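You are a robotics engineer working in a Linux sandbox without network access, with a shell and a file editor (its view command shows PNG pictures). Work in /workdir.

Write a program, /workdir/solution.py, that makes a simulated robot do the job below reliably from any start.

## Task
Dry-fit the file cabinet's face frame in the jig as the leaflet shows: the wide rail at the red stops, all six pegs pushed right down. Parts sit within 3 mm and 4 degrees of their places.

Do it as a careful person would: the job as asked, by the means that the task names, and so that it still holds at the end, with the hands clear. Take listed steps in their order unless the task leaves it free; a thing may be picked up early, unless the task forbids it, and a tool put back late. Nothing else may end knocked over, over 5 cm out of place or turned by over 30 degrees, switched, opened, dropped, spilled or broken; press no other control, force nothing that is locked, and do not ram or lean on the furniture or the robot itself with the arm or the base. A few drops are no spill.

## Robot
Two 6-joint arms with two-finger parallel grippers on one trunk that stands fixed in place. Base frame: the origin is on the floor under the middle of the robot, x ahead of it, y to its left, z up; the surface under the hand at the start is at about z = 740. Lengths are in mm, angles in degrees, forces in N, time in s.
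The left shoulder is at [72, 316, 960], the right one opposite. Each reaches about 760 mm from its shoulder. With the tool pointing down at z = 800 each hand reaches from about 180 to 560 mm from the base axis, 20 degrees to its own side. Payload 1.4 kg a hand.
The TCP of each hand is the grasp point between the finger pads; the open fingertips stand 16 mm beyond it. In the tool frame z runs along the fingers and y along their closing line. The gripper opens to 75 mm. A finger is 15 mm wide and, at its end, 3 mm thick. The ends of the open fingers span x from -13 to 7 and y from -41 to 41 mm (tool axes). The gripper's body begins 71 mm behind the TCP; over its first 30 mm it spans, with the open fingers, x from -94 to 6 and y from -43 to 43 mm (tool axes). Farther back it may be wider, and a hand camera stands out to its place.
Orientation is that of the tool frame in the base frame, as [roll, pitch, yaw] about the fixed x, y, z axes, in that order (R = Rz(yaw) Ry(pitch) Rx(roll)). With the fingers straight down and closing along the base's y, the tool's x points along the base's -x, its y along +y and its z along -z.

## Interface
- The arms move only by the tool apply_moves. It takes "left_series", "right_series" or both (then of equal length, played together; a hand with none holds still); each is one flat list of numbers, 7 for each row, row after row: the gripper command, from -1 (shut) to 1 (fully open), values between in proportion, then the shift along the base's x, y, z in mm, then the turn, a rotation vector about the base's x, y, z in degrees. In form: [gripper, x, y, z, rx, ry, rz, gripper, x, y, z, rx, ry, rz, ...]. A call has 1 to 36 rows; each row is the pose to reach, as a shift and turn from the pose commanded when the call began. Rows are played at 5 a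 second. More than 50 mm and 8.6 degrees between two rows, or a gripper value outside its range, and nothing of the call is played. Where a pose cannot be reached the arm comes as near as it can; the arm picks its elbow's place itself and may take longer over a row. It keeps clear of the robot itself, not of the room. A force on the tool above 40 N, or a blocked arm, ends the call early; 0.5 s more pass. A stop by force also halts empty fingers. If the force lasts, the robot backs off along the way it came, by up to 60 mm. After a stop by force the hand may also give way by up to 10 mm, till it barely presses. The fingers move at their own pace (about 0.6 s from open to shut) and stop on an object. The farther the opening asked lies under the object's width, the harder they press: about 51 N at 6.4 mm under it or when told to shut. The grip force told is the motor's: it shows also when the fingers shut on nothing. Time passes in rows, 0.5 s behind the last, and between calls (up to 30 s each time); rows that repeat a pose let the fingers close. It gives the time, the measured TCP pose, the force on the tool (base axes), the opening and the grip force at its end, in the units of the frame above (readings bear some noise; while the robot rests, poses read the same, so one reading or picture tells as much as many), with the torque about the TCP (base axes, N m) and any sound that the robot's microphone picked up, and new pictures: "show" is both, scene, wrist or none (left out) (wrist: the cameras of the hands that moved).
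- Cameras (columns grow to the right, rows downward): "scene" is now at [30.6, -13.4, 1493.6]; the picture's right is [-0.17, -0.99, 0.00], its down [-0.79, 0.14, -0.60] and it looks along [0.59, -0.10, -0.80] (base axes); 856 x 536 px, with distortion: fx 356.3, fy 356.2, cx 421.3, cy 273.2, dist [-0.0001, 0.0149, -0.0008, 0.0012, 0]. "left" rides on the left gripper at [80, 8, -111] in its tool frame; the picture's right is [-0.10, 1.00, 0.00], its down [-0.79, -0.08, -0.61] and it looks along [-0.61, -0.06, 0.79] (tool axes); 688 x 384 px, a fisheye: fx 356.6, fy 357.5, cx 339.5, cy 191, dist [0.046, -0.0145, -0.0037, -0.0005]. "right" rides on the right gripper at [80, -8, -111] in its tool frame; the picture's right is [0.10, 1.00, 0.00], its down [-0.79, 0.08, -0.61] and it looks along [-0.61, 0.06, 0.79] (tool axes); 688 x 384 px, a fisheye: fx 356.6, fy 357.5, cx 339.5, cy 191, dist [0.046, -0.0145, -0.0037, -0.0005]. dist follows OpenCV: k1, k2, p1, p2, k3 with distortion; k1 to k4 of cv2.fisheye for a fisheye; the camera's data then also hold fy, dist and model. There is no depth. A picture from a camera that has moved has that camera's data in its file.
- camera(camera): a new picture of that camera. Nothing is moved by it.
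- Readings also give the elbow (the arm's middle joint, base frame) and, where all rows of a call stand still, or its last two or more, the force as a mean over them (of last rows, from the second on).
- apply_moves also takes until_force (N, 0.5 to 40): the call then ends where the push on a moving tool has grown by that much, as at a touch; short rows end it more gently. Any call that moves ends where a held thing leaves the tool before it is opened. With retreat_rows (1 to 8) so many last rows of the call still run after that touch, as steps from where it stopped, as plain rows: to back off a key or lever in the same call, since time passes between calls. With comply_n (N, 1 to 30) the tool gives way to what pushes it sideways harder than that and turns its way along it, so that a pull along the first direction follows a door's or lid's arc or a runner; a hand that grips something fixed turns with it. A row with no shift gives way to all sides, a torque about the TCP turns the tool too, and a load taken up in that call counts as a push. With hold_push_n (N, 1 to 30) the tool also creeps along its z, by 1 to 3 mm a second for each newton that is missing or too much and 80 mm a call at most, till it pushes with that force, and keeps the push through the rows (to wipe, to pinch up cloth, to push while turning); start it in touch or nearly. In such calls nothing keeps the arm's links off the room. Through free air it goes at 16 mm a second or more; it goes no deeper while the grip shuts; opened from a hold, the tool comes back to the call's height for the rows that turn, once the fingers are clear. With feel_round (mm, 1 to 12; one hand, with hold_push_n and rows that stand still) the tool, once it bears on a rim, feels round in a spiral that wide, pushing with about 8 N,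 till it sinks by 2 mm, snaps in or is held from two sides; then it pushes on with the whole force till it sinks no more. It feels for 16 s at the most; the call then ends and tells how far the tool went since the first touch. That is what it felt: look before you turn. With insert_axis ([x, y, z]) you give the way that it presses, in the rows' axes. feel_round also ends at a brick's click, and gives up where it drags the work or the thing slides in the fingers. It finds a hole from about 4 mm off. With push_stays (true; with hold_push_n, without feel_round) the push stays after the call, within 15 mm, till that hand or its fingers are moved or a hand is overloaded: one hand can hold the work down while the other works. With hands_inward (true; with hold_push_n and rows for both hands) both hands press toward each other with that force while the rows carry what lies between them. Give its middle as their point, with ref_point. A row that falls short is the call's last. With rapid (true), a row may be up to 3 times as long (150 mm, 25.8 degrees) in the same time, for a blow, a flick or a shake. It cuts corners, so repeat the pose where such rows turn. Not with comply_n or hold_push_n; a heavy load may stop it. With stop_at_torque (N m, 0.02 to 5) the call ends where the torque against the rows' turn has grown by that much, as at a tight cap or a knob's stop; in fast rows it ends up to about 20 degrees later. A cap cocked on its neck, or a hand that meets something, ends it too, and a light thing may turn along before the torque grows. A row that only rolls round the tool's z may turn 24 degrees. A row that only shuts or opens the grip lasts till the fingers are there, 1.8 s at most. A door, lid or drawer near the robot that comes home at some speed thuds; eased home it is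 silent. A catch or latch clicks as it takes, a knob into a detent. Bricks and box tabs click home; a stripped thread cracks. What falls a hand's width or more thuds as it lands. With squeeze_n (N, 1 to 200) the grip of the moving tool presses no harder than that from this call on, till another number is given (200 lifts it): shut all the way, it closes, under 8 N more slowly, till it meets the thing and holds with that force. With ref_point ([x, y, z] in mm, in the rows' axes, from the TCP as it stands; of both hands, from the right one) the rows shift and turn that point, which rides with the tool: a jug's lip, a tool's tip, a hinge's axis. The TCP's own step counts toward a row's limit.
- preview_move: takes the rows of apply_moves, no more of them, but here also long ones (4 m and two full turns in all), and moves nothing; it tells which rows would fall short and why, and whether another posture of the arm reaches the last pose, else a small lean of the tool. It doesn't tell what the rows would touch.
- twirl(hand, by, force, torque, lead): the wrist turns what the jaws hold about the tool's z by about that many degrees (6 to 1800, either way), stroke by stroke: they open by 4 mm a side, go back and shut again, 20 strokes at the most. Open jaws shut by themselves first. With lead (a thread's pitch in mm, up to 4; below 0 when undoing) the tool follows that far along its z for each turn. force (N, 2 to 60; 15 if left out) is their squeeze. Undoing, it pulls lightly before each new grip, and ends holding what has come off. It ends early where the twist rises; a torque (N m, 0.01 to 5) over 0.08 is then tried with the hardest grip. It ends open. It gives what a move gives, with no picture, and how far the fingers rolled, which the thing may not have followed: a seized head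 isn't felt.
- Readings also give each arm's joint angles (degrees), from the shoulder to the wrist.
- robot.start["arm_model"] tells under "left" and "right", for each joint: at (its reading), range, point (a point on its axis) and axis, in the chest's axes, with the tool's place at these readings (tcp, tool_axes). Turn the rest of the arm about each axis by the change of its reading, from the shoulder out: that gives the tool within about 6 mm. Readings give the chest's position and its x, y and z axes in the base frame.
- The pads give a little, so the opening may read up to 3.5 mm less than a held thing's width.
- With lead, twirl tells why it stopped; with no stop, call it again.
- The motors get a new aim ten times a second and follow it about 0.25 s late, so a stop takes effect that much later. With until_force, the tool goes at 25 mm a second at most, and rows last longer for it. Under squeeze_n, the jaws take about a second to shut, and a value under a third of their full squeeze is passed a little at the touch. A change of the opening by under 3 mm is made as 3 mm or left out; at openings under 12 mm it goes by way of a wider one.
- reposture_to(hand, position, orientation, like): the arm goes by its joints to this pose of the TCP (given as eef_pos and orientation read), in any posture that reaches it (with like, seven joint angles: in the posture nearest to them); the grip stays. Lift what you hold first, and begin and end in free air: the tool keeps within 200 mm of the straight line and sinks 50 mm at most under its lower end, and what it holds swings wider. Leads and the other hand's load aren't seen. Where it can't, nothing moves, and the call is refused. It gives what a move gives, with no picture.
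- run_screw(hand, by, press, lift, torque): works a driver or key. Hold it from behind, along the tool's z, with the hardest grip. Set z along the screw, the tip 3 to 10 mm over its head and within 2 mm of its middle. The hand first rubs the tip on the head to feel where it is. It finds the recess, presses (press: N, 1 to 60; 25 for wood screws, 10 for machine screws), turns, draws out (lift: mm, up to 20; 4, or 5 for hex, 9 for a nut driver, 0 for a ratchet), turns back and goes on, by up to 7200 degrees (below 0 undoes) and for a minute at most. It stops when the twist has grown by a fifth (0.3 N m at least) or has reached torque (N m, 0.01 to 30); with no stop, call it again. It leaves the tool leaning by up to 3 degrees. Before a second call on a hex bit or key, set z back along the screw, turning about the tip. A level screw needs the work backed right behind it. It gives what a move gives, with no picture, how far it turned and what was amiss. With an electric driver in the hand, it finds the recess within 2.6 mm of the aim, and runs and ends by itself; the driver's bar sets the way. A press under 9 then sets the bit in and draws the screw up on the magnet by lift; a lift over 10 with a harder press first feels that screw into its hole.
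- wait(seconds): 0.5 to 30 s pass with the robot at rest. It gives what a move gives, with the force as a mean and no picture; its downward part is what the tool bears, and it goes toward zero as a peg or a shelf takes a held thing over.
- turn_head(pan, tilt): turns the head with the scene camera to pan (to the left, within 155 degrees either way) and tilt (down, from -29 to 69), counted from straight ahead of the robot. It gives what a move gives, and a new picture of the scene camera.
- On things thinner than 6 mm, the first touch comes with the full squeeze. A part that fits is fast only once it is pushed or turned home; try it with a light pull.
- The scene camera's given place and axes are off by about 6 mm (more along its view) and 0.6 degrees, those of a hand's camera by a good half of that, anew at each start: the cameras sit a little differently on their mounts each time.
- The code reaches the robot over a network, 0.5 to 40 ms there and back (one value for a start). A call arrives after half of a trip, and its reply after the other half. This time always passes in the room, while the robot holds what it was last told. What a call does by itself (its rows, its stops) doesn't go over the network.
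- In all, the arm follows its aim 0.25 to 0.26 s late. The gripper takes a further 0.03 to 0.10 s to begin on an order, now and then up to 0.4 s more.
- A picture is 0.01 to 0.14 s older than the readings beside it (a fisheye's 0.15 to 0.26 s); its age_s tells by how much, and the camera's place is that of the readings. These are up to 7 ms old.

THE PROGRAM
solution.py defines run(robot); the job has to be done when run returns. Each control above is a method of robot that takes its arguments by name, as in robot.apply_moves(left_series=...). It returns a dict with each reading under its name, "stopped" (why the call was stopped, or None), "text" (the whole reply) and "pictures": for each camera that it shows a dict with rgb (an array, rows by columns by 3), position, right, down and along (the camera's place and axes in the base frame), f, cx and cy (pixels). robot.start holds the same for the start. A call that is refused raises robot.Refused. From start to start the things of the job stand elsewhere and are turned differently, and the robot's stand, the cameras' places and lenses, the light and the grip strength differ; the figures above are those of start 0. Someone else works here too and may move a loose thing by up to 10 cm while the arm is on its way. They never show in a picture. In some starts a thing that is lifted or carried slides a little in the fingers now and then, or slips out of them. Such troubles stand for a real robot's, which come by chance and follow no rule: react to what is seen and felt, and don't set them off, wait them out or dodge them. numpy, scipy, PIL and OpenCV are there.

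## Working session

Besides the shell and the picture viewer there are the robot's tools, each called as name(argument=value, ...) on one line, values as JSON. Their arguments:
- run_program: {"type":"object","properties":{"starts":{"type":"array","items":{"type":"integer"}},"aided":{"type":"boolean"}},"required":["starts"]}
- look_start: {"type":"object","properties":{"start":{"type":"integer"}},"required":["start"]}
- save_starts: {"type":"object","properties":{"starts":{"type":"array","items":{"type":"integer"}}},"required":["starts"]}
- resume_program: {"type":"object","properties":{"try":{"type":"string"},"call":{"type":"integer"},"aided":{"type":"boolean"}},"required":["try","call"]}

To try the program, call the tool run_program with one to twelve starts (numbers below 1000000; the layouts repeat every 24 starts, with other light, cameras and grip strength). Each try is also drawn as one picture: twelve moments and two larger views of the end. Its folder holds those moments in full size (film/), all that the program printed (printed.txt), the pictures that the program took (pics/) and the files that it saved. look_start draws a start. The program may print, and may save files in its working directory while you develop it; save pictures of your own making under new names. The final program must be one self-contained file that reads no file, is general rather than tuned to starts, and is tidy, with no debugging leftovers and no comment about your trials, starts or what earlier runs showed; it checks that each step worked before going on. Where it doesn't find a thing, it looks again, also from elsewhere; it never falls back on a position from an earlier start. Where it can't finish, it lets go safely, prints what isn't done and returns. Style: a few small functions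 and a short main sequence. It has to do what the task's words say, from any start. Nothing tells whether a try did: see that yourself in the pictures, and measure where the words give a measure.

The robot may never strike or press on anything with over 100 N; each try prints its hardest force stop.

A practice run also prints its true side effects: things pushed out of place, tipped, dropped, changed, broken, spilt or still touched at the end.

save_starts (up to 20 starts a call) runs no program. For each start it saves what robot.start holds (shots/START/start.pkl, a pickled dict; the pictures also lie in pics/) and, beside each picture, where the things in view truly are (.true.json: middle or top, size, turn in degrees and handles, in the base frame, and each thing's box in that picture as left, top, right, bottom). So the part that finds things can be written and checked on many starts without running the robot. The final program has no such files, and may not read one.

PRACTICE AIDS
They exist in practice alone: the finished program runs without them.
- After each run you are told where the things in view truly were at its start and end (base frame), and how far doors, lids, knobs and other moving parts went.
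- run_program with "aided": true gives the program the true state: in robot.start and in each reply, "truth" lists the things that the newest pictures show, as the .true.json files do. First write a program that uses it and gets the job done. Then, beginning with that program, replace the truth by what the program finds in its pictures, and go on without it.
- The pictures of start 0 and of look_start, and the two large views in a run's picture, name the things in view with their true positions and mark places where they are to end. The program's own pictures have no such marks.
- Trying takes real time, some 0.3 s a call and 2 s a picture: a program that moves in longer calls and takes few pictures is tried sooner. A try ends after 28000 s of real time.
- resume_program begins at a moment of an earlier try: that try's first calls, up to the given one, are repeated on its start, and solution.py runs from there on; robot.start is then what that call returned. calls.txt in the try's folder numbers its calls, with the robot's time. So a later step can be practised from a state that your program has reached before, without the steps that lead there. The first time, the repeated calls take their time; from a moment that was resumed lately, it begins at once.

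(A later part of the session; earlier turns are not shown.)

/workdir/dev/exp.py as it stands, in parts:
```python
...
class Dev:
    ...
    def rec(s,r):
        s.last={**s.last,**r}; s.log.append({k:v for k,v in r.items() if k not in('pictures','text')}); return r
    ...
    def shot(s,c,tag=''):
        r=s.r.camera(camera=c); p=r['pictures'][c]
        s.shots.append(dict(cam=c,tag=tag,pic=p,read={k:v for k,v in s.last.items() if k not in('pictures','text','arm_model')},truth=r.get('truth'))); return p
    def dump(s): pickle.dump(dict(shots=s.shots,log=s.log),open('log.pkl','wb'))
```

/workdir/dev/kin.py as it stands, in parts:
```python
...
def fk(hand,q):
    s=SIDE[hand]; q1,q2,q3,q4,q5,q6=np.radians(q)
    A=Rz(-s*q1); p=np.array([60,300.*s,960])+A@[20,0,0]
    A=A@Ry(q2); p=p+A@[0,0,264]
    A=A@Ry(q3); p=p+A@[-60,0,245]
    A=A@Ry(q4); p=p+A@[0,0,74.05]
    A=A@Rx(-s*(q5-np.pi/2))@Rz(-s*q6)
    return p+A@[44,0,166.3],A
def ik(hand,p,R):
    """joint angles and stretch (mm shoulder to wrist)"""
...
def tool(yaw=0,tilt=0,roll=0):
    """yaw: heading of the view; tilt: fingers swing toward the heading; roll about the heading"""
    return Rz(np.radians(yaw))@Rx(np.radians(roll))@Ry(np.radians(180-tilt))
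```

View /workdir/v/s.png

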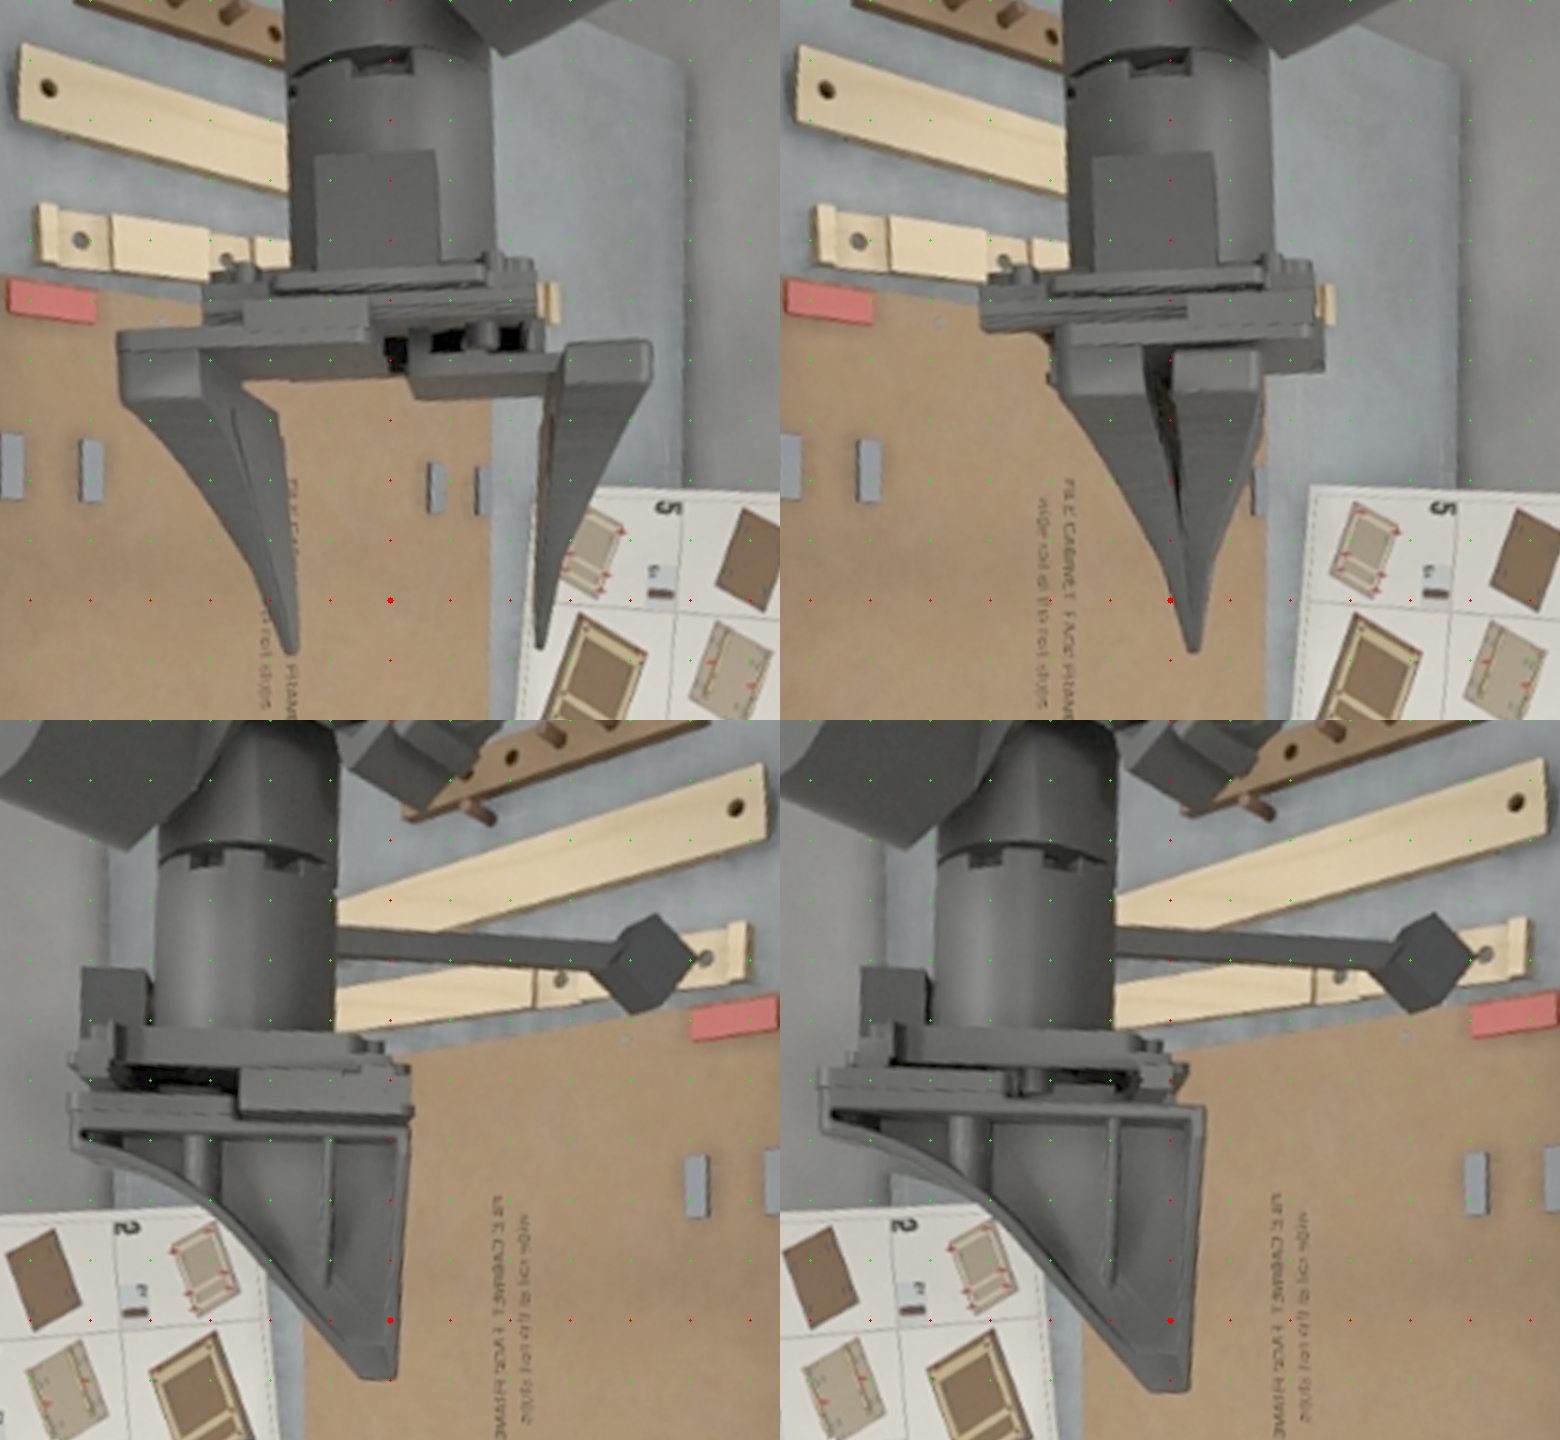

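```bash
cd /workdir
cat > solution.py <<'E'
import sys; sys.path.insert(0,'/workdir/dev')
from exp import *
def run(robot):
    D=Dev(robot)
    def jgo(h,p,R,g=None):
        q0=ik(h,*D.cmd[h])[0];q1=ik(h,np.array(p,float),R)[0];p0,R0=D.cmd[h]
        if g is not None: D.grip[h]=g
        n=int(max(3,np.abs(q1-q0).max()/3.6+1));rows=[]
        for k in range(1,n+1):
            a,B=fk(h,q0+(q1-q0)*k/n);rows+=[D.grip[h],*(a-p0),*Rot.from_matrix(B@R0.T).as_rotvec(degrees=True)]
        rows+=rows[-7:]
        D.rec(robot.apply_moves(**{h+'_series':[float(x) for x in rows]},show='none'));D.cmd[h]=(np.array(p,float),R)
    jgo('left',[130,540,1000],tool(70));jgo('right',[130,-540,1000],tool(-70))
    D.rec(robot.turn_head(pan=0,tilt=60));D.shot('scene')
    for p,a in (([230,500,900],(40,-10)),([380,500,900],(20,0)),([340,250,930],(-10,0)),([380,100,880],(-30,0))):
        jgo('left',p,tool(*a));D.shot('left')
    jgo('left',[380,100,880],tool(-30),g=-.5);D.shot('left')
    jgo('left',[200,500,1000],tool(50))
    for p,a in (([340,-250,930],(10,0)),([380,-100,880],(30,0))):
        jgo('right',p,tool(*a));D.shot('right')
    D.dump()
E
```

```text
(no output)
```

run_program(starts=[0,1,2,3,4,5,6,7,8,9,10,11], aided=true)

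```text
start 0: the program ran to its end; ended at 34 s after 19 calls; force stops 0; side effects: none; picture: runs/009_start0/film.png
truly, at the start (base frame, mm): maple stile middle [537.0, 233.0, 750.0], turned -177.0 degrees; maple stile middle [533.0, -415.0, 750.0], turned -2.0 degrees; wide maple rail middle [478.0, 313.0, 749.0], turned -91.0 degrees; narrow maple rail middle [465.0, -501.0, 749.0], turned -90.0 degrees; narrow maple rail middle [482.0, -604.0, 749.0], turned -78.0 degrees; walnut peg middle [365.0, 429.0, 760.0], turned 2.0 degrees; walnut peg middle [387.0, 405.0, 766.0], turned -90.0 degrees; walnut peg middle [429.0, 405.0, 766.0], turned -90.0 degrees; walnut peg middle [500.0, 370.0, 760.0], turned 24.0 degrees; walnut peg middle [513.0, 405.0, 766.0], turned -90.0 degrees; walnut peg middle [555.0, 405.0, 766.0], turned -90.0 degrees
truly, at the end (base frame, mm): maple stile middle [537.0, 233.0, 750.0], turned -177.0 degrees; maple stile middle [533.0, -415.0, 750.0], turned -2.0 degrees; wide maple rail middle [478.0, 313.0, 749.0], turned -91.0 degrees; narrow maple rail middle [465.0, -501.0, 749.0], turned -90.0 degrees; narrow maple rail middle [482.0, -604.0, 749.0], turned -78.0 degrees; walnut peg middle [365.0, 429.0, 760.0], turned 2.0 degrees; walnut peg middle [387.0, 405.0, 766.0], turned -90.0 degrees; walnut peg middle [429.0, 405.0, 766.0], turned -90.0 degrees; walnut peg middle [500.0, 370.0, 760.0], turned 24.0 degrees; walnut peg middle [513.0, 405.0, 766.0], turned -90.0 degrees; walnut peg middle [555.0, 405.0, 766.0], turned -90.0 degrees

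start 1: the program crashed; ended at 4 s after 2 calls; force stops 0; side effects: none; picture: runs/009_start1/film.png
truly, at the start (base frame, mm): maple stile middle [454.0, 391.0, 750.0], turned -2.0 degrees; maple stile middle [568.0, -255.0, 750.0], turned -2.0 degrees; wide maple rail middle [387.0, 477.0, 749.0], turned -87.0 degrees; narrow maple rail middle [501.0, -372.0, 749.0], turned -89.0 degrees; narrow maple rail middle [418.0, -469.0, 749.0], turned -99.0 degrees; walnut peg middle [202.0, 565.0, 760.0], turned 45.0 degrees; walnut peg middle [337.0, 555.0, 766.0], turned -90.0 degrees; walnut peg middle [379.0, 555.0, 766.0], turned -90.0 degrees; walnut peg middle [421.0, 555.0, 766.0], turned -90.0 degrees; walnut peg middle [463.0, 555.0, 766.0], turned -90.0 degrees; walnut peg middle [505.0, 555.0, 766.0], turned -90.0 degrees
truly, at the end (base frame, mm): maple stile middle [454.0, 391.0, 750.0], turned -2.0 degrees; maple stile middle [568.0, -255.0, 750.0], turned -2.0 degrees; wide maple rail middle [387.0, 477.0, 749.0], turned -87.0 degrees; narrow maple rail middle [501.0, -372.0, 749.0], turned -89.0 degrees; narrow maple rail middle [418.0, -469.0, 749.0], turned -99.0 degrees; walnut peg middle [202.0, 565.0, 760.0], turned 45.0 degrees; walnut peg middle [337.0, 555.0, 766.0], turned -90.0 degrees; walnut peg middle [379.0, 555.0, 766.0], turned -90.0 degrees; walnut peg middle [421.0, 555.0, 766.0], turned -90.0 degrees; walnut peg middle [463.0, 555.0, 766.0], turned -90.0 degrees; walnut peg middle [505.0, 555.0, 766.0], turned -90.0 degrees
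Traceback (most recent call last):
  File "solution.py", line 13, in run
    jgo('left',[130,540,1000],tool(70));jgo('right',[130,-540,1000],tool(-70))
                                        ~~~^^^^^^^^^^^^^^^^^^^^^^^^^^^^^^^^^^^
  File "solution.py", line 12, in jgo
    D.rec(robot.apply_moves(**{h+'_series':[float(x) for x in rows]},show='none'));D.cmd[h]=(np.array(p,float),R)
          ~~~~~~~~~~~~~~~~~^^^^^^^^^^^^^^^^^^^^^^^^^^^^^^^^^^^^^^^^^^^^^^^^^^^^^^
Refused: series must be a list of 7 to 252 entries

start 2: the program ran to its end; ended at 35 s after 19 calls; force stops 0; side effects: none; picture: runs/009_start2/film.png
truly, at the start (base frame, mm): maple stile middle [445.0, 345.0, 750.0], turned 0.0 degrees; maple stile middle [432.0, -300.0, 750.0], turned -2.0 degrees; wide maple rail middle [419.0, 416.0, 749.0], turned -92.0 degrees; narrow maple rail middle [462.0, -397.0, 749.0], turned -89.0 degrees; narrow maple rail middle [503.0, -486.0, 749.0], turned -95.0 degrees; walnut peg middle [242.0, 565.0, 760.0], turned 17.0 degrees; walnut peg middle [324.0, 583.0, 760.0], turned 83.0 degrees; walnut peg middle [379.0, 505.0, 766.0], turned -90.0 degrees; walnut peg middle [419.0, 466.0, 746.0], turned 3.0 degrees; walnut peg middle [463.0, 505.0, 766.0], turned -90.0 degrees; walnut peg middle [505.0, 505.0, 766.0], turned -90.0 degrees
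truly, at the end (base frame, mm): maple stile middle [445.0, 345.0, 750.0], turned 0.0 degrees; maple stile middle [432.0, -300.0, 750.0], turned -2.0 degrees; wide maple rail middle [419.0, 416.0, 749.0], turned -92.0 degrees; narrow maple rail middle [462.0, -397.0, 749.0], turned -89.0 degrees; narrow maple rail middle [503.0, -486.0, 749.0], turned -95.0 degrees; walnut peg middle [242.0, 565.0, 760.0], turned 17.0 degrees; walnut peg middle [324.0, 583.0, 760.0], turned 83.0 degrees; walnut peg middle [379.0, 505.0, 766.0], turned -90.0 degrees; walnut peg middle [419.0, 466.0, 746.0], turned 3.0 degrees; walnut peg middle [463.0, 505.0, 766.0], turned -90.0 degrees; walnut peg middle [505.0, 505.0, 766.0], turned -90.0 degrees; face frame leaflet middle [777.0, 92.0, 873.0], turned -90.0 degrees

start 3: the program ran to its end; ended at 35 s after 19 calls; force stops 0; side effects: none; picture: runs/009_start3/film.png
truly, at the start (base frame, mm): maple stile middle [507.0, 292.0, 750.0], turned 3.0 degrees; maple stile middle [463.0, -356.0, 750.0], turned 0.0 degrees; wide maple rail middle [426.0, 378.0, 749.0], turned -91.0 degrees; narrow maple rail middle [369.0, -425.0, 749.0], turned -93.0 degrees; narrow maple rail middle [436.0, -540.0, 749.0], turned -92.0 degrees; walnut peg middle [326.0, 512.0, 760.0], turned -44.0 degrees; walnut peg middle [287.0, 455.0, 766.0], turned -90.0 degrees; walnut peg middle [329.0, 455.0, 766.0], turned -90.0 degrees; walnut peg middle [371.0, 455.0, 766.0], turned -90.0 degrees; walnut peg middle [413.0, 455.0, 766.0], turned -90.0 degrees; walnut peg middle [455.0, 455.0, 766.0], turned -90.0 degrees
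truly, at the end (base frame, mm): maple stile middle [507.0, 292.0, 750.0], turned 3.0 degrees; maple stile middle [463.0, -356.0, 750.0], turned 0.0 degrees; wide maple rail middle [426.0, 378.0, 749.0], turned -91.0 degrees; narrow maple rail middle [369.0, -425.0, 749.0], turned -93.0 degrees; narrow maple rail middle [436.0, -540.0, 749.0], turned -92.0 degrees; walnut peg middle [326.0, 512.0, 760.0], turned -44.0 degrees; walnut peg middle [287.0, 455.0, 766.0], turned -90.0 degrees; walnut peg middle [329.0, 455.0, 766.0], turned -90.0 degrees; walnut peg middle [371.0, 455.0, 766.0], turned -90.0 degrees; walnut peg middle [413.0, 455.0, 766.0], turned -90.0 degrees; walnut peg middle [455.0, 455.0, 766.0], turned -90.0 degrees; face frame leaflet middle [735.0, -44.0, 873.0], turned -91.0 degrees

start 4: the program crashed; ended at 4 s after 2 calls; force stops 0; side effects: none; picture: runs/009_start4/film.png
truly, at the start (base frame, mm): maple stile middle [481.0, 400.0, 750.0], turned 0.0 degrees; maple stile middle [554.0, -267.0, 750.0], turned -2.0 degrees; wide maple rail middle [459.0, 479.0, 749.0], turned -92.0 degrees; narrow maple rail middle [480.0, -338.0, 749.0], turned -92.0 degrees; narrow maple rail middle [502.0, -449.0, 749.0], turned -77.0 degrees; walnut peg middle [315.0, 639.0, 760.0], turned 150.0 degrees; walnut peg middle [514.0, 610.0, 760.0], turned -140.0 degrees; walnut peg middle [429.0, 555.0, 766.0], turned -90.0 degrees; walnut peg middle [471.0, 555.0, 766.0], turned -90.0 degrees; walnut peg middle [513.0, 555.0, 766.0], turned -90.0 degrees; walnut peg middle [555.0, 555.0, 766.0], turned -90.0 degrees
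truly, at the end (base frame, mm): maple stile middle [481.0, 400.0, 750.0], turned 0.0 degrees; maple stile middle [554.0, -267.0, 750.0], turned -2.0 degrees; wide maple rail middle [459.0, 479.0, 749.0], turned -92.0 degrees; narrow maple rail middle [480.0, -338.0, 749.0], turned -92.0 degrees; narrow maple rail middle [502.0, -449.0, 749.0], turned -77.0 degrees; walnut peg middle [315.0, 639.0, 760.0], turned 150.0 degrees; walnut peg middle [514.0, 610.0, 760.0], turned -140.0 degrees; walnut peg middle [429.0, 555.0, 766.0], turned -90.0 degrees; walnut peg middle [471.0, 555.0, 766.0], turned -90.0 degrees; walnut peg middle [513.0, 555.0, 766.0], turned -90.0 degrees; walnut peg middle [555.0, 555.0, 766.0], turned -90.0 degrees
Traceback (most recent call last):
  File "solution.py", line 13, in run
    jgo('left',[130,540,1000],tool(70));jgo('right',[130,-540,1000],tool(-70))
                                        ~~~^^^^^^^^^^^^^^^^^^^^^^^^^^^^^^^^^^^
  File "solution.py", line 12, in jgo
    D.rec(robot.apply_moves(**{h+'_series':[float(x) for x in rows]},show='none'));D.cmd[h]=(np.array(p,float),R)
          ~~~~~~~~~~~~~~~~~^^^^^^^^^^^^^^^^^^^^^^^^^^^^^^^^^^^^^^^^^^^^^^^^^^^^^^
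Refused: series must be a list of 7 to 252 entries

start 5: the program ran to its end; ended at 38 s after 19 calls; force stops 0; side effects: none; picture: runs/009_start5/film.png
truly, at the start (base frame, mm): maple stile middle [403.0, 243.0, 750.0], turned 3.0 degrees; maple stile middle [384.0, -399.0, 750.0], turned -2.0 degrees; wide maple rail middle [453.0, 327.0, 749.0], turned -92.0 degrees; narrow maple rail middle [370.0, -468.0, 749.0], turned -92.0 degrees; narrow maple rail middle [413.0, -584.0, 749.0], turned 85.0 degrees; walnut peg middle [176.0, 455.0, 760.0], turned 1.0 degrees; walnut peg middle [240.0, 472.0, 760.0], turned -79.0 degrees; walnut peg middle [329.0, 405.0, 766.0], turned -90.0 degrees; walnut peg middle [371.0, 405.0, 766.0], turned -90.0 degrees; walnut peg middle [413.0, 405.0, 766.0], turned -90.0 degrees; walnut peg middle [455.0, 405.0, 766.0], turned -90.0 degrees
truly, at the end (base frame, mm): maple stile middle [403.0, 243.0, 750.0], turned 3.0 degrees; maple stile middle [384.0, -399.0, 750.0], turned -2.0 degrees; wide maple rail middle [453.0, 327.0, 749.0], turned -92.0 degrees; narrow maple rail middle [370.0, -468.0, 749.0], turned -92.0 degrees; narrow maple rail middle [413.0, -584.0, 749.0], turned 85.0 degrees; walnut peg middle [176.0, 455.0, 760.0], turned 1.0 degrees; walnut peg middle [240.0, 472.0, 760.0], turned -79.0 degrees; walnut peg middle [329.0, 405.0, 766.0], turned -90.0 degrees; walnut peg middle [371.0, 405.0, 766.0], turned -90.0 degrees; walnut peg middle [413.0, 405.0, 766.0], turned -90.0 degrees; walnut peg middle [455.0, 405.0, 766.0], turned -90.0 degrees; face frame leaflet middle [728.0, -66.0, 873.0], turned -93.0 degrees

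start 6: the program ran to its end; ended at 35 s after 19 calls; force stops 0; side effects: none; picture: runs/009_start6/film.png
truly, at the start (base frame, mm): maple stile middle [438.0, 349.0, 750.0], turned 2.0 degrees; maple stile middle [422.0, -314.0, 750.0], turned 179.0 degrees; wide maple rail middle [369.0, 425.0, 749.0], turned -89.0 degrees; narrow maple rail middle [407.0, -407.0, 749.0], turned -81.0 degrees; narrow maple rail middle [394.0, -525.0, 749.0], turned -94.0 degrees; walnut peg middle [334.0, 596.0, 760.0], turned -35.0 degrees; walnut peg middle [287.0, 505.0, 766.0], turned -90.0 degrees; walnut peg middle [329.0, 505.0, 766.0], turned -90.0 degrees; walnut peg middle [371.0, 505.0, 766.0], turned -90.0 degrees; walnut peg middle [521.0, 505.0, 760.0], turned 113.0 degrees; walnut peg middle [455.0, 505.0, 766.0], turned -90.0 degrees
truly, at the end (base frame, mm): maple stile middle [438.0, 349.0, 750.0], turned 2.0 degrees; maple stile middle [422.0, -314.0, 750.0], turned 179.0 degrees; wide maple rail middle [369.0, 425.0, 749.0], turned -89.0 degrees; narrow maple rail middle [407.0, -407.0, 749.0], turned -81.0 degrees; narrow maple rail middle [394.0, -525.0, 749.0], turned -94.0 degrees; walnut peg middle [334.0, 596.0, 760.0], turned -35.0 degrees; walnut peg middle [287.0, 505.0, 766.0], turned -90.0 degrees; walnut peg middle [329.0, 505.0, 766.0], turned -90.0 degrees; walnut peg middle [371.0, 505.0, 766.0], turned -90.0 degrees; walnut peg middle [521.0, 505.0, 760.0], turned 113.0 degrees; walnut peg middle [455.0, 505.0, 766.0], turned -90.0 degrees; face frame leaflet middle [751.0, -48.0, 873.0], turned -90.0 degrees

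start 7: the program ran to its end; ended at 35 s after 19 calls; force stops 0; side effects: none; picture: runs/009_start7/film.png
truly, at the start (base frame, mm): maple stile middle [431.0, 333.0, 750.0], turned 1.0 degrees; maple stile middle [448.0, -305.0, 750.0], turned 1.0 degrees; wide maple rail middle [414.0, 434.0, 749.0], turned -89.0 degrees; narrow maple rail middle [398.0, -384.0, 749.0], turned -88.0 degrees; narrow maple rail middle [381.0, -495.0, 749.0], turned -105.0 degrees; walnut peg middle [268.0, 576.0, 760.0], turned 27.0 degrees; walnut peg middle [287.0, 505.0, 766.0], turned -90.0 degrees; walnut peg middle [329.0, 505.0, 766.0], turned -90.0 degrees; walnut peg middle [371.0, 505.0, 766.0], turned -90.0 degrees; walnut peg middle [413.0, 505.0, 766.0], turned -90.0 degrees; walnut peg middle [455.0, 505.0, 766.0], turned -90.0 degrees
truly, at the end (base frame, mm): maple stile middle [431.0, 333.0, 750.0], turned 1.0 degrees; maple stile middle [448.0, -305.0, 750.0], turned 1.0 degrees; wide maple rail middle [414.0, 434.0, 749.0], turned -89.0 degrees; narrow maple rail middle [398.0, -384.0, 749.0], turned -88.0 degrees; narrow maple rail middle [381.0, -495.0, 749.0], turned -105.0 degrees; walnut peg middle [268.0, 576.0, 760.0], turned 27.0 degrees; walnut peg middle [287.0, 505.0, 766.0], turned -90.0 degrees; walnut peg middle [329.0, 505.0, 766.0], turned -90.0 degrees; walnut peg middle [371.0, 505.0, 766.0], turned -90.0 degrees; walnut peg middle [413.0, 505.0, 766.0], turned -90.0 degrees; walnut peg middle [455.0, 505.0, 766.0], turned -90.0 degrees; face frame leaflet middle [742.0, -46.0, 873.0], turned -95.0 degrees

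start 8: the program ran to its end; ended at 35 s after 19 calls; force stops 0; side effects: none; picture: runs/009_start8/film.png
truly, at the start (base frame, mm): maple stile middle [460.0, 395.0, 750.0], turned 0.0 degrees; maple stile middle [500.0, -269.0, 750.0], turned 2.0 degrees; wide maple rail middle [446.0, 462.0, 749.0], turned -91.0 degrees; narrow maple rail middle [453.0, -365.0, 749.0], turned -92.0 degrees; narrow maple rail middle [513.0, -438.0, 749.0], turned -91.0 degrees; walnut peg middle [251.0, 628.0, 760.0], turned 43.0 degrees; walnut peg middle [333.0, 583.0, 760.0], turned -63.0 degrees; walnut peg middle [379.0, 555.0, 766.0], turned -90.0 degrees; walnut peg middle [421.0, 555.0, 766.0], turned -90.0 degrees; walnut peg middle [491.0, 525.0, 760.0], turned -105.0 degrees; walnut peg middle [505.0, 555.0, 766.0], turned -90.0 degrees; thin back panel middle [455.0, -730.0, 791.0], turned 0.0 degrees
truly, at the end (base frame, mm): maple stile middle [460.0, 395.0, 750.0], turned 0.0 degrees; maple stile middle [500.0, -269.0, 750.0], turned 2.0 degrees; wide maple rail middle [446.0, 462.0, 749.0], turned -91.0 degrees; narrow maple rail middle [453.0, -365.0, 749.0], turned -92.0 degrees; narrow maple rail middle [513.0, -438.0, 749.0], turned -91.0 degrees; walnut peg middle [251.0, 628.0, 760.0], turned 43.0 degrees; walnut peg middle [333.0, 583.0, 760.0], turned -63.0 degrees; walnut peg middle [379.0, 555.0, 766.0], turned -90.0 degrees; walnut peg middle [421.0, 555.0, 766.0], turned -90.0 degrees; walnut peg middle [491.0, 525.0, 760.0], turned -105.0 degrees; walnut peg middle [505.0, 555.0, 766.0], turned -90.0 degrees

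start 9: the program ran to its end; ended at 35 s after 19 calls; force stops 0; side effects: none; picture: runs/009_start9/film.png
truly, at the start (base frame, mm): maple stile middle [490.0, 252.0, 750.0], turned 1.0 degrees; maple stile middle [433.0, -418.0, 750.0], turned 0.0 degrees; wide maple rail middle [430.0, 325.0, 749.0], turned -90.0 degrees; narrow maple rail middle [396.0, -480.0, 749.0], turned -92.0 degrees; narrow maple rail middle [488.0, -604.0, 749.0], turned -100.0 degrees; walnut peg middle [347.0, 466.0, 760.0], turned -175.0 degrees; walnut peg middle [234.0, 391.0, 760.0], turned 176.0 degrees; walnut peg middle [379.0, 405.0, 766.0], turned -90.0 degrees; walnut peg middle [445.0, 375.0, 760.0], turned 58.0 degrees; walnut peg middle [463.0, 405.0, 766.0], turned -90.0 degrees; walnut peg middle [505.0, 405.0, 766.0], turned -90.0 degrees
truly, at the end (base frame, mm): maple stile middle [490.0, 252.0, 750.0], turned 1.0 degrees; maple stile middle [433.0, -418.0, 750.0], turned 0.0 degrees; wide maple rail middle [430.0, 325.0, 749.0], turned -90.0 degrees; narrow maple rail middle [396.0, -480.0, 749.0], turned -92.0 degrees; narrow maple rail middle [488.0, -604.0, 749.0], turned -100.0 degrees; walnut peg middle [347.0, 466.0, 760.0], turned -175.0 degrees; walnut peg middle [234.0, 391.0, 760.0], turned 176.0 degrees; walnut peg middle [379.0, 405.0, 766.0], turned -90.0 degrees; walnut peg middle [445.0, 375.0, 760.0], turned 58.0 degrees; walnut peg middle [463.0, 405.0, 766.0], turned -90.0 degrees; walnut peg middle [505.0, 405.0, 766.0], turned -90.0 degrees; face frame leaflet middle [824.0, -147.0, 873.0], turned -89.0 degrees

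start 10: the program ran to its end; ended at 35 s after 19 calls; force stops 0; side effects: none; picture: runs/009_start10/film.png
truly, at the start (base frame, mm): maple stile middle [591.0, 246.0, 750.0], turned 0.0 degrees; maple stile middle [530.0, -399.0, 750.0], turned -2.0 degrees; wide maple rail middle [488.0, 311.0, 749.0], turned -89.0 degrees; narrow maple rail middle [523.0, -489.0, 749.0], turned -83.0 degrees; narrow maple rail middle [576.0, -606.0, 749.0], turned -87.0 degrees; walnut peg middle [410.0, 471.0, 760.0], turned -138.0 degrees; walnut peg middle [387.0, 405.0, 766.0], turned -90.0 degrees; walnut peg middle [429.0, 405.0, 766.0], turned -90.0 degrees; walnut peg middle [477.0, 377.0, 760.0], turned -116.0 degrees; walnut peg middle [513.0, 405.0, 766.0], turned -90.0 degrees; walnut peg middle [555.0, 405.0, 766.0], turned -90.0 degrees
truly, at the end (base frame, mm): maple stile middle [591.0, 246.0, 750.0], turned 0.0 degrees; maple stile middle [530.0, -399.0, 750.0], turned -2.0 degrees; wide maple rail middle [488.0, 311.0, 749.0], turned -89.0 degrees; narrow maple rail middle [523.0, -489.0, 749.0], turned -83.0 degrees; narrow maple rail middle [576.0, -606.0, 749.0], turned -87.0 degrees; walnut peg middle [410.0, 471.0, 760.0], turned -138.0 degrees; walnut peg middle [387.0, 405.0, 766.0], turned -90.0 degrees; walnut peg middle [429.0, 405.0, 766.0], turned -90.0 degrees; walnut peg middle [477.0, 377.0, 760.0], turned -116.0 degrees; walnut peg middle [513.0, 405.0, 766.0], turned -90.0 degrees; walnut peg middle [555.0, 405.0, 766.0], turned -90.0 degrees

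start 11: the program ran to its end; ended at 35 s after 19 calls; force stops 0; side effects: none; picture: runs/009_start11/film.png
truly, at the start (base frame, mm): maple stile middle [587.0, 342.0, 750.0], turned -3.0 degrees; maple stile middle [486.0, -304.0, 750.0], turned 4.0 degrees; wide maple rail middle [544.0, 415.0, 749.0], turned -90.0 degrees; narrow maple rail middle [490.0, -379.0, 749.0], turned -89.0 degrees; narrow maple rail middle [474.0, -476.0, 749.0], turned 79.0 degrees; walnut peg middle [280.0, 495.0, 760.0], turned -86.0 degrees; walnut peg middle [373.0, 533.0, 760.0], turned 158.0 degrees; walnut peg middle [429.0, 505.0, 766.0], turned -90.0 degrees; walnut peg middle [491.0, 473.0, 760.0], turned -40.0 degrees; walnut peg middle [513.0, 505.0, 766.0], turned -90.0 degrees; walnut peg middle [555.0, 505.0, 766.0], turned -90.0 degrees
truly, at the end (base frame, mm): maple stile middle [587.0, 342.0, 750.0], turned -3.0 degrees; maple stile middle [486.0, -304.0, 750.0], turned 4.0 degrees; wide maple rail middle [544.0, 415.0, 749.0], turned -90.0 degrees; narrow maple rail middle [490.0, -379.0, 749.0], turned -89.0 degrees; narrow maple rail middle [474.0, -476.0, 749.0], turned 79.0 degrees; walnut peg middle [280.0, 495.0, 760.0], turned -86.0 degrees; walnut peg middle [373.0, 533.0, 760.0], turned 158.0 degrees; walnut peg middle [429.0, 505.0, 766.0], turned -90.0 degrees; walnut peg middle [491.0, 473.0, 760.0], turned -40.0 degrees; walnut peg middle [513.0, 505.0, 766.0], turned -90.0 degrees; walnut peg middle [555.0, 505.0, 766.0], turned -90.0 degrees
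```

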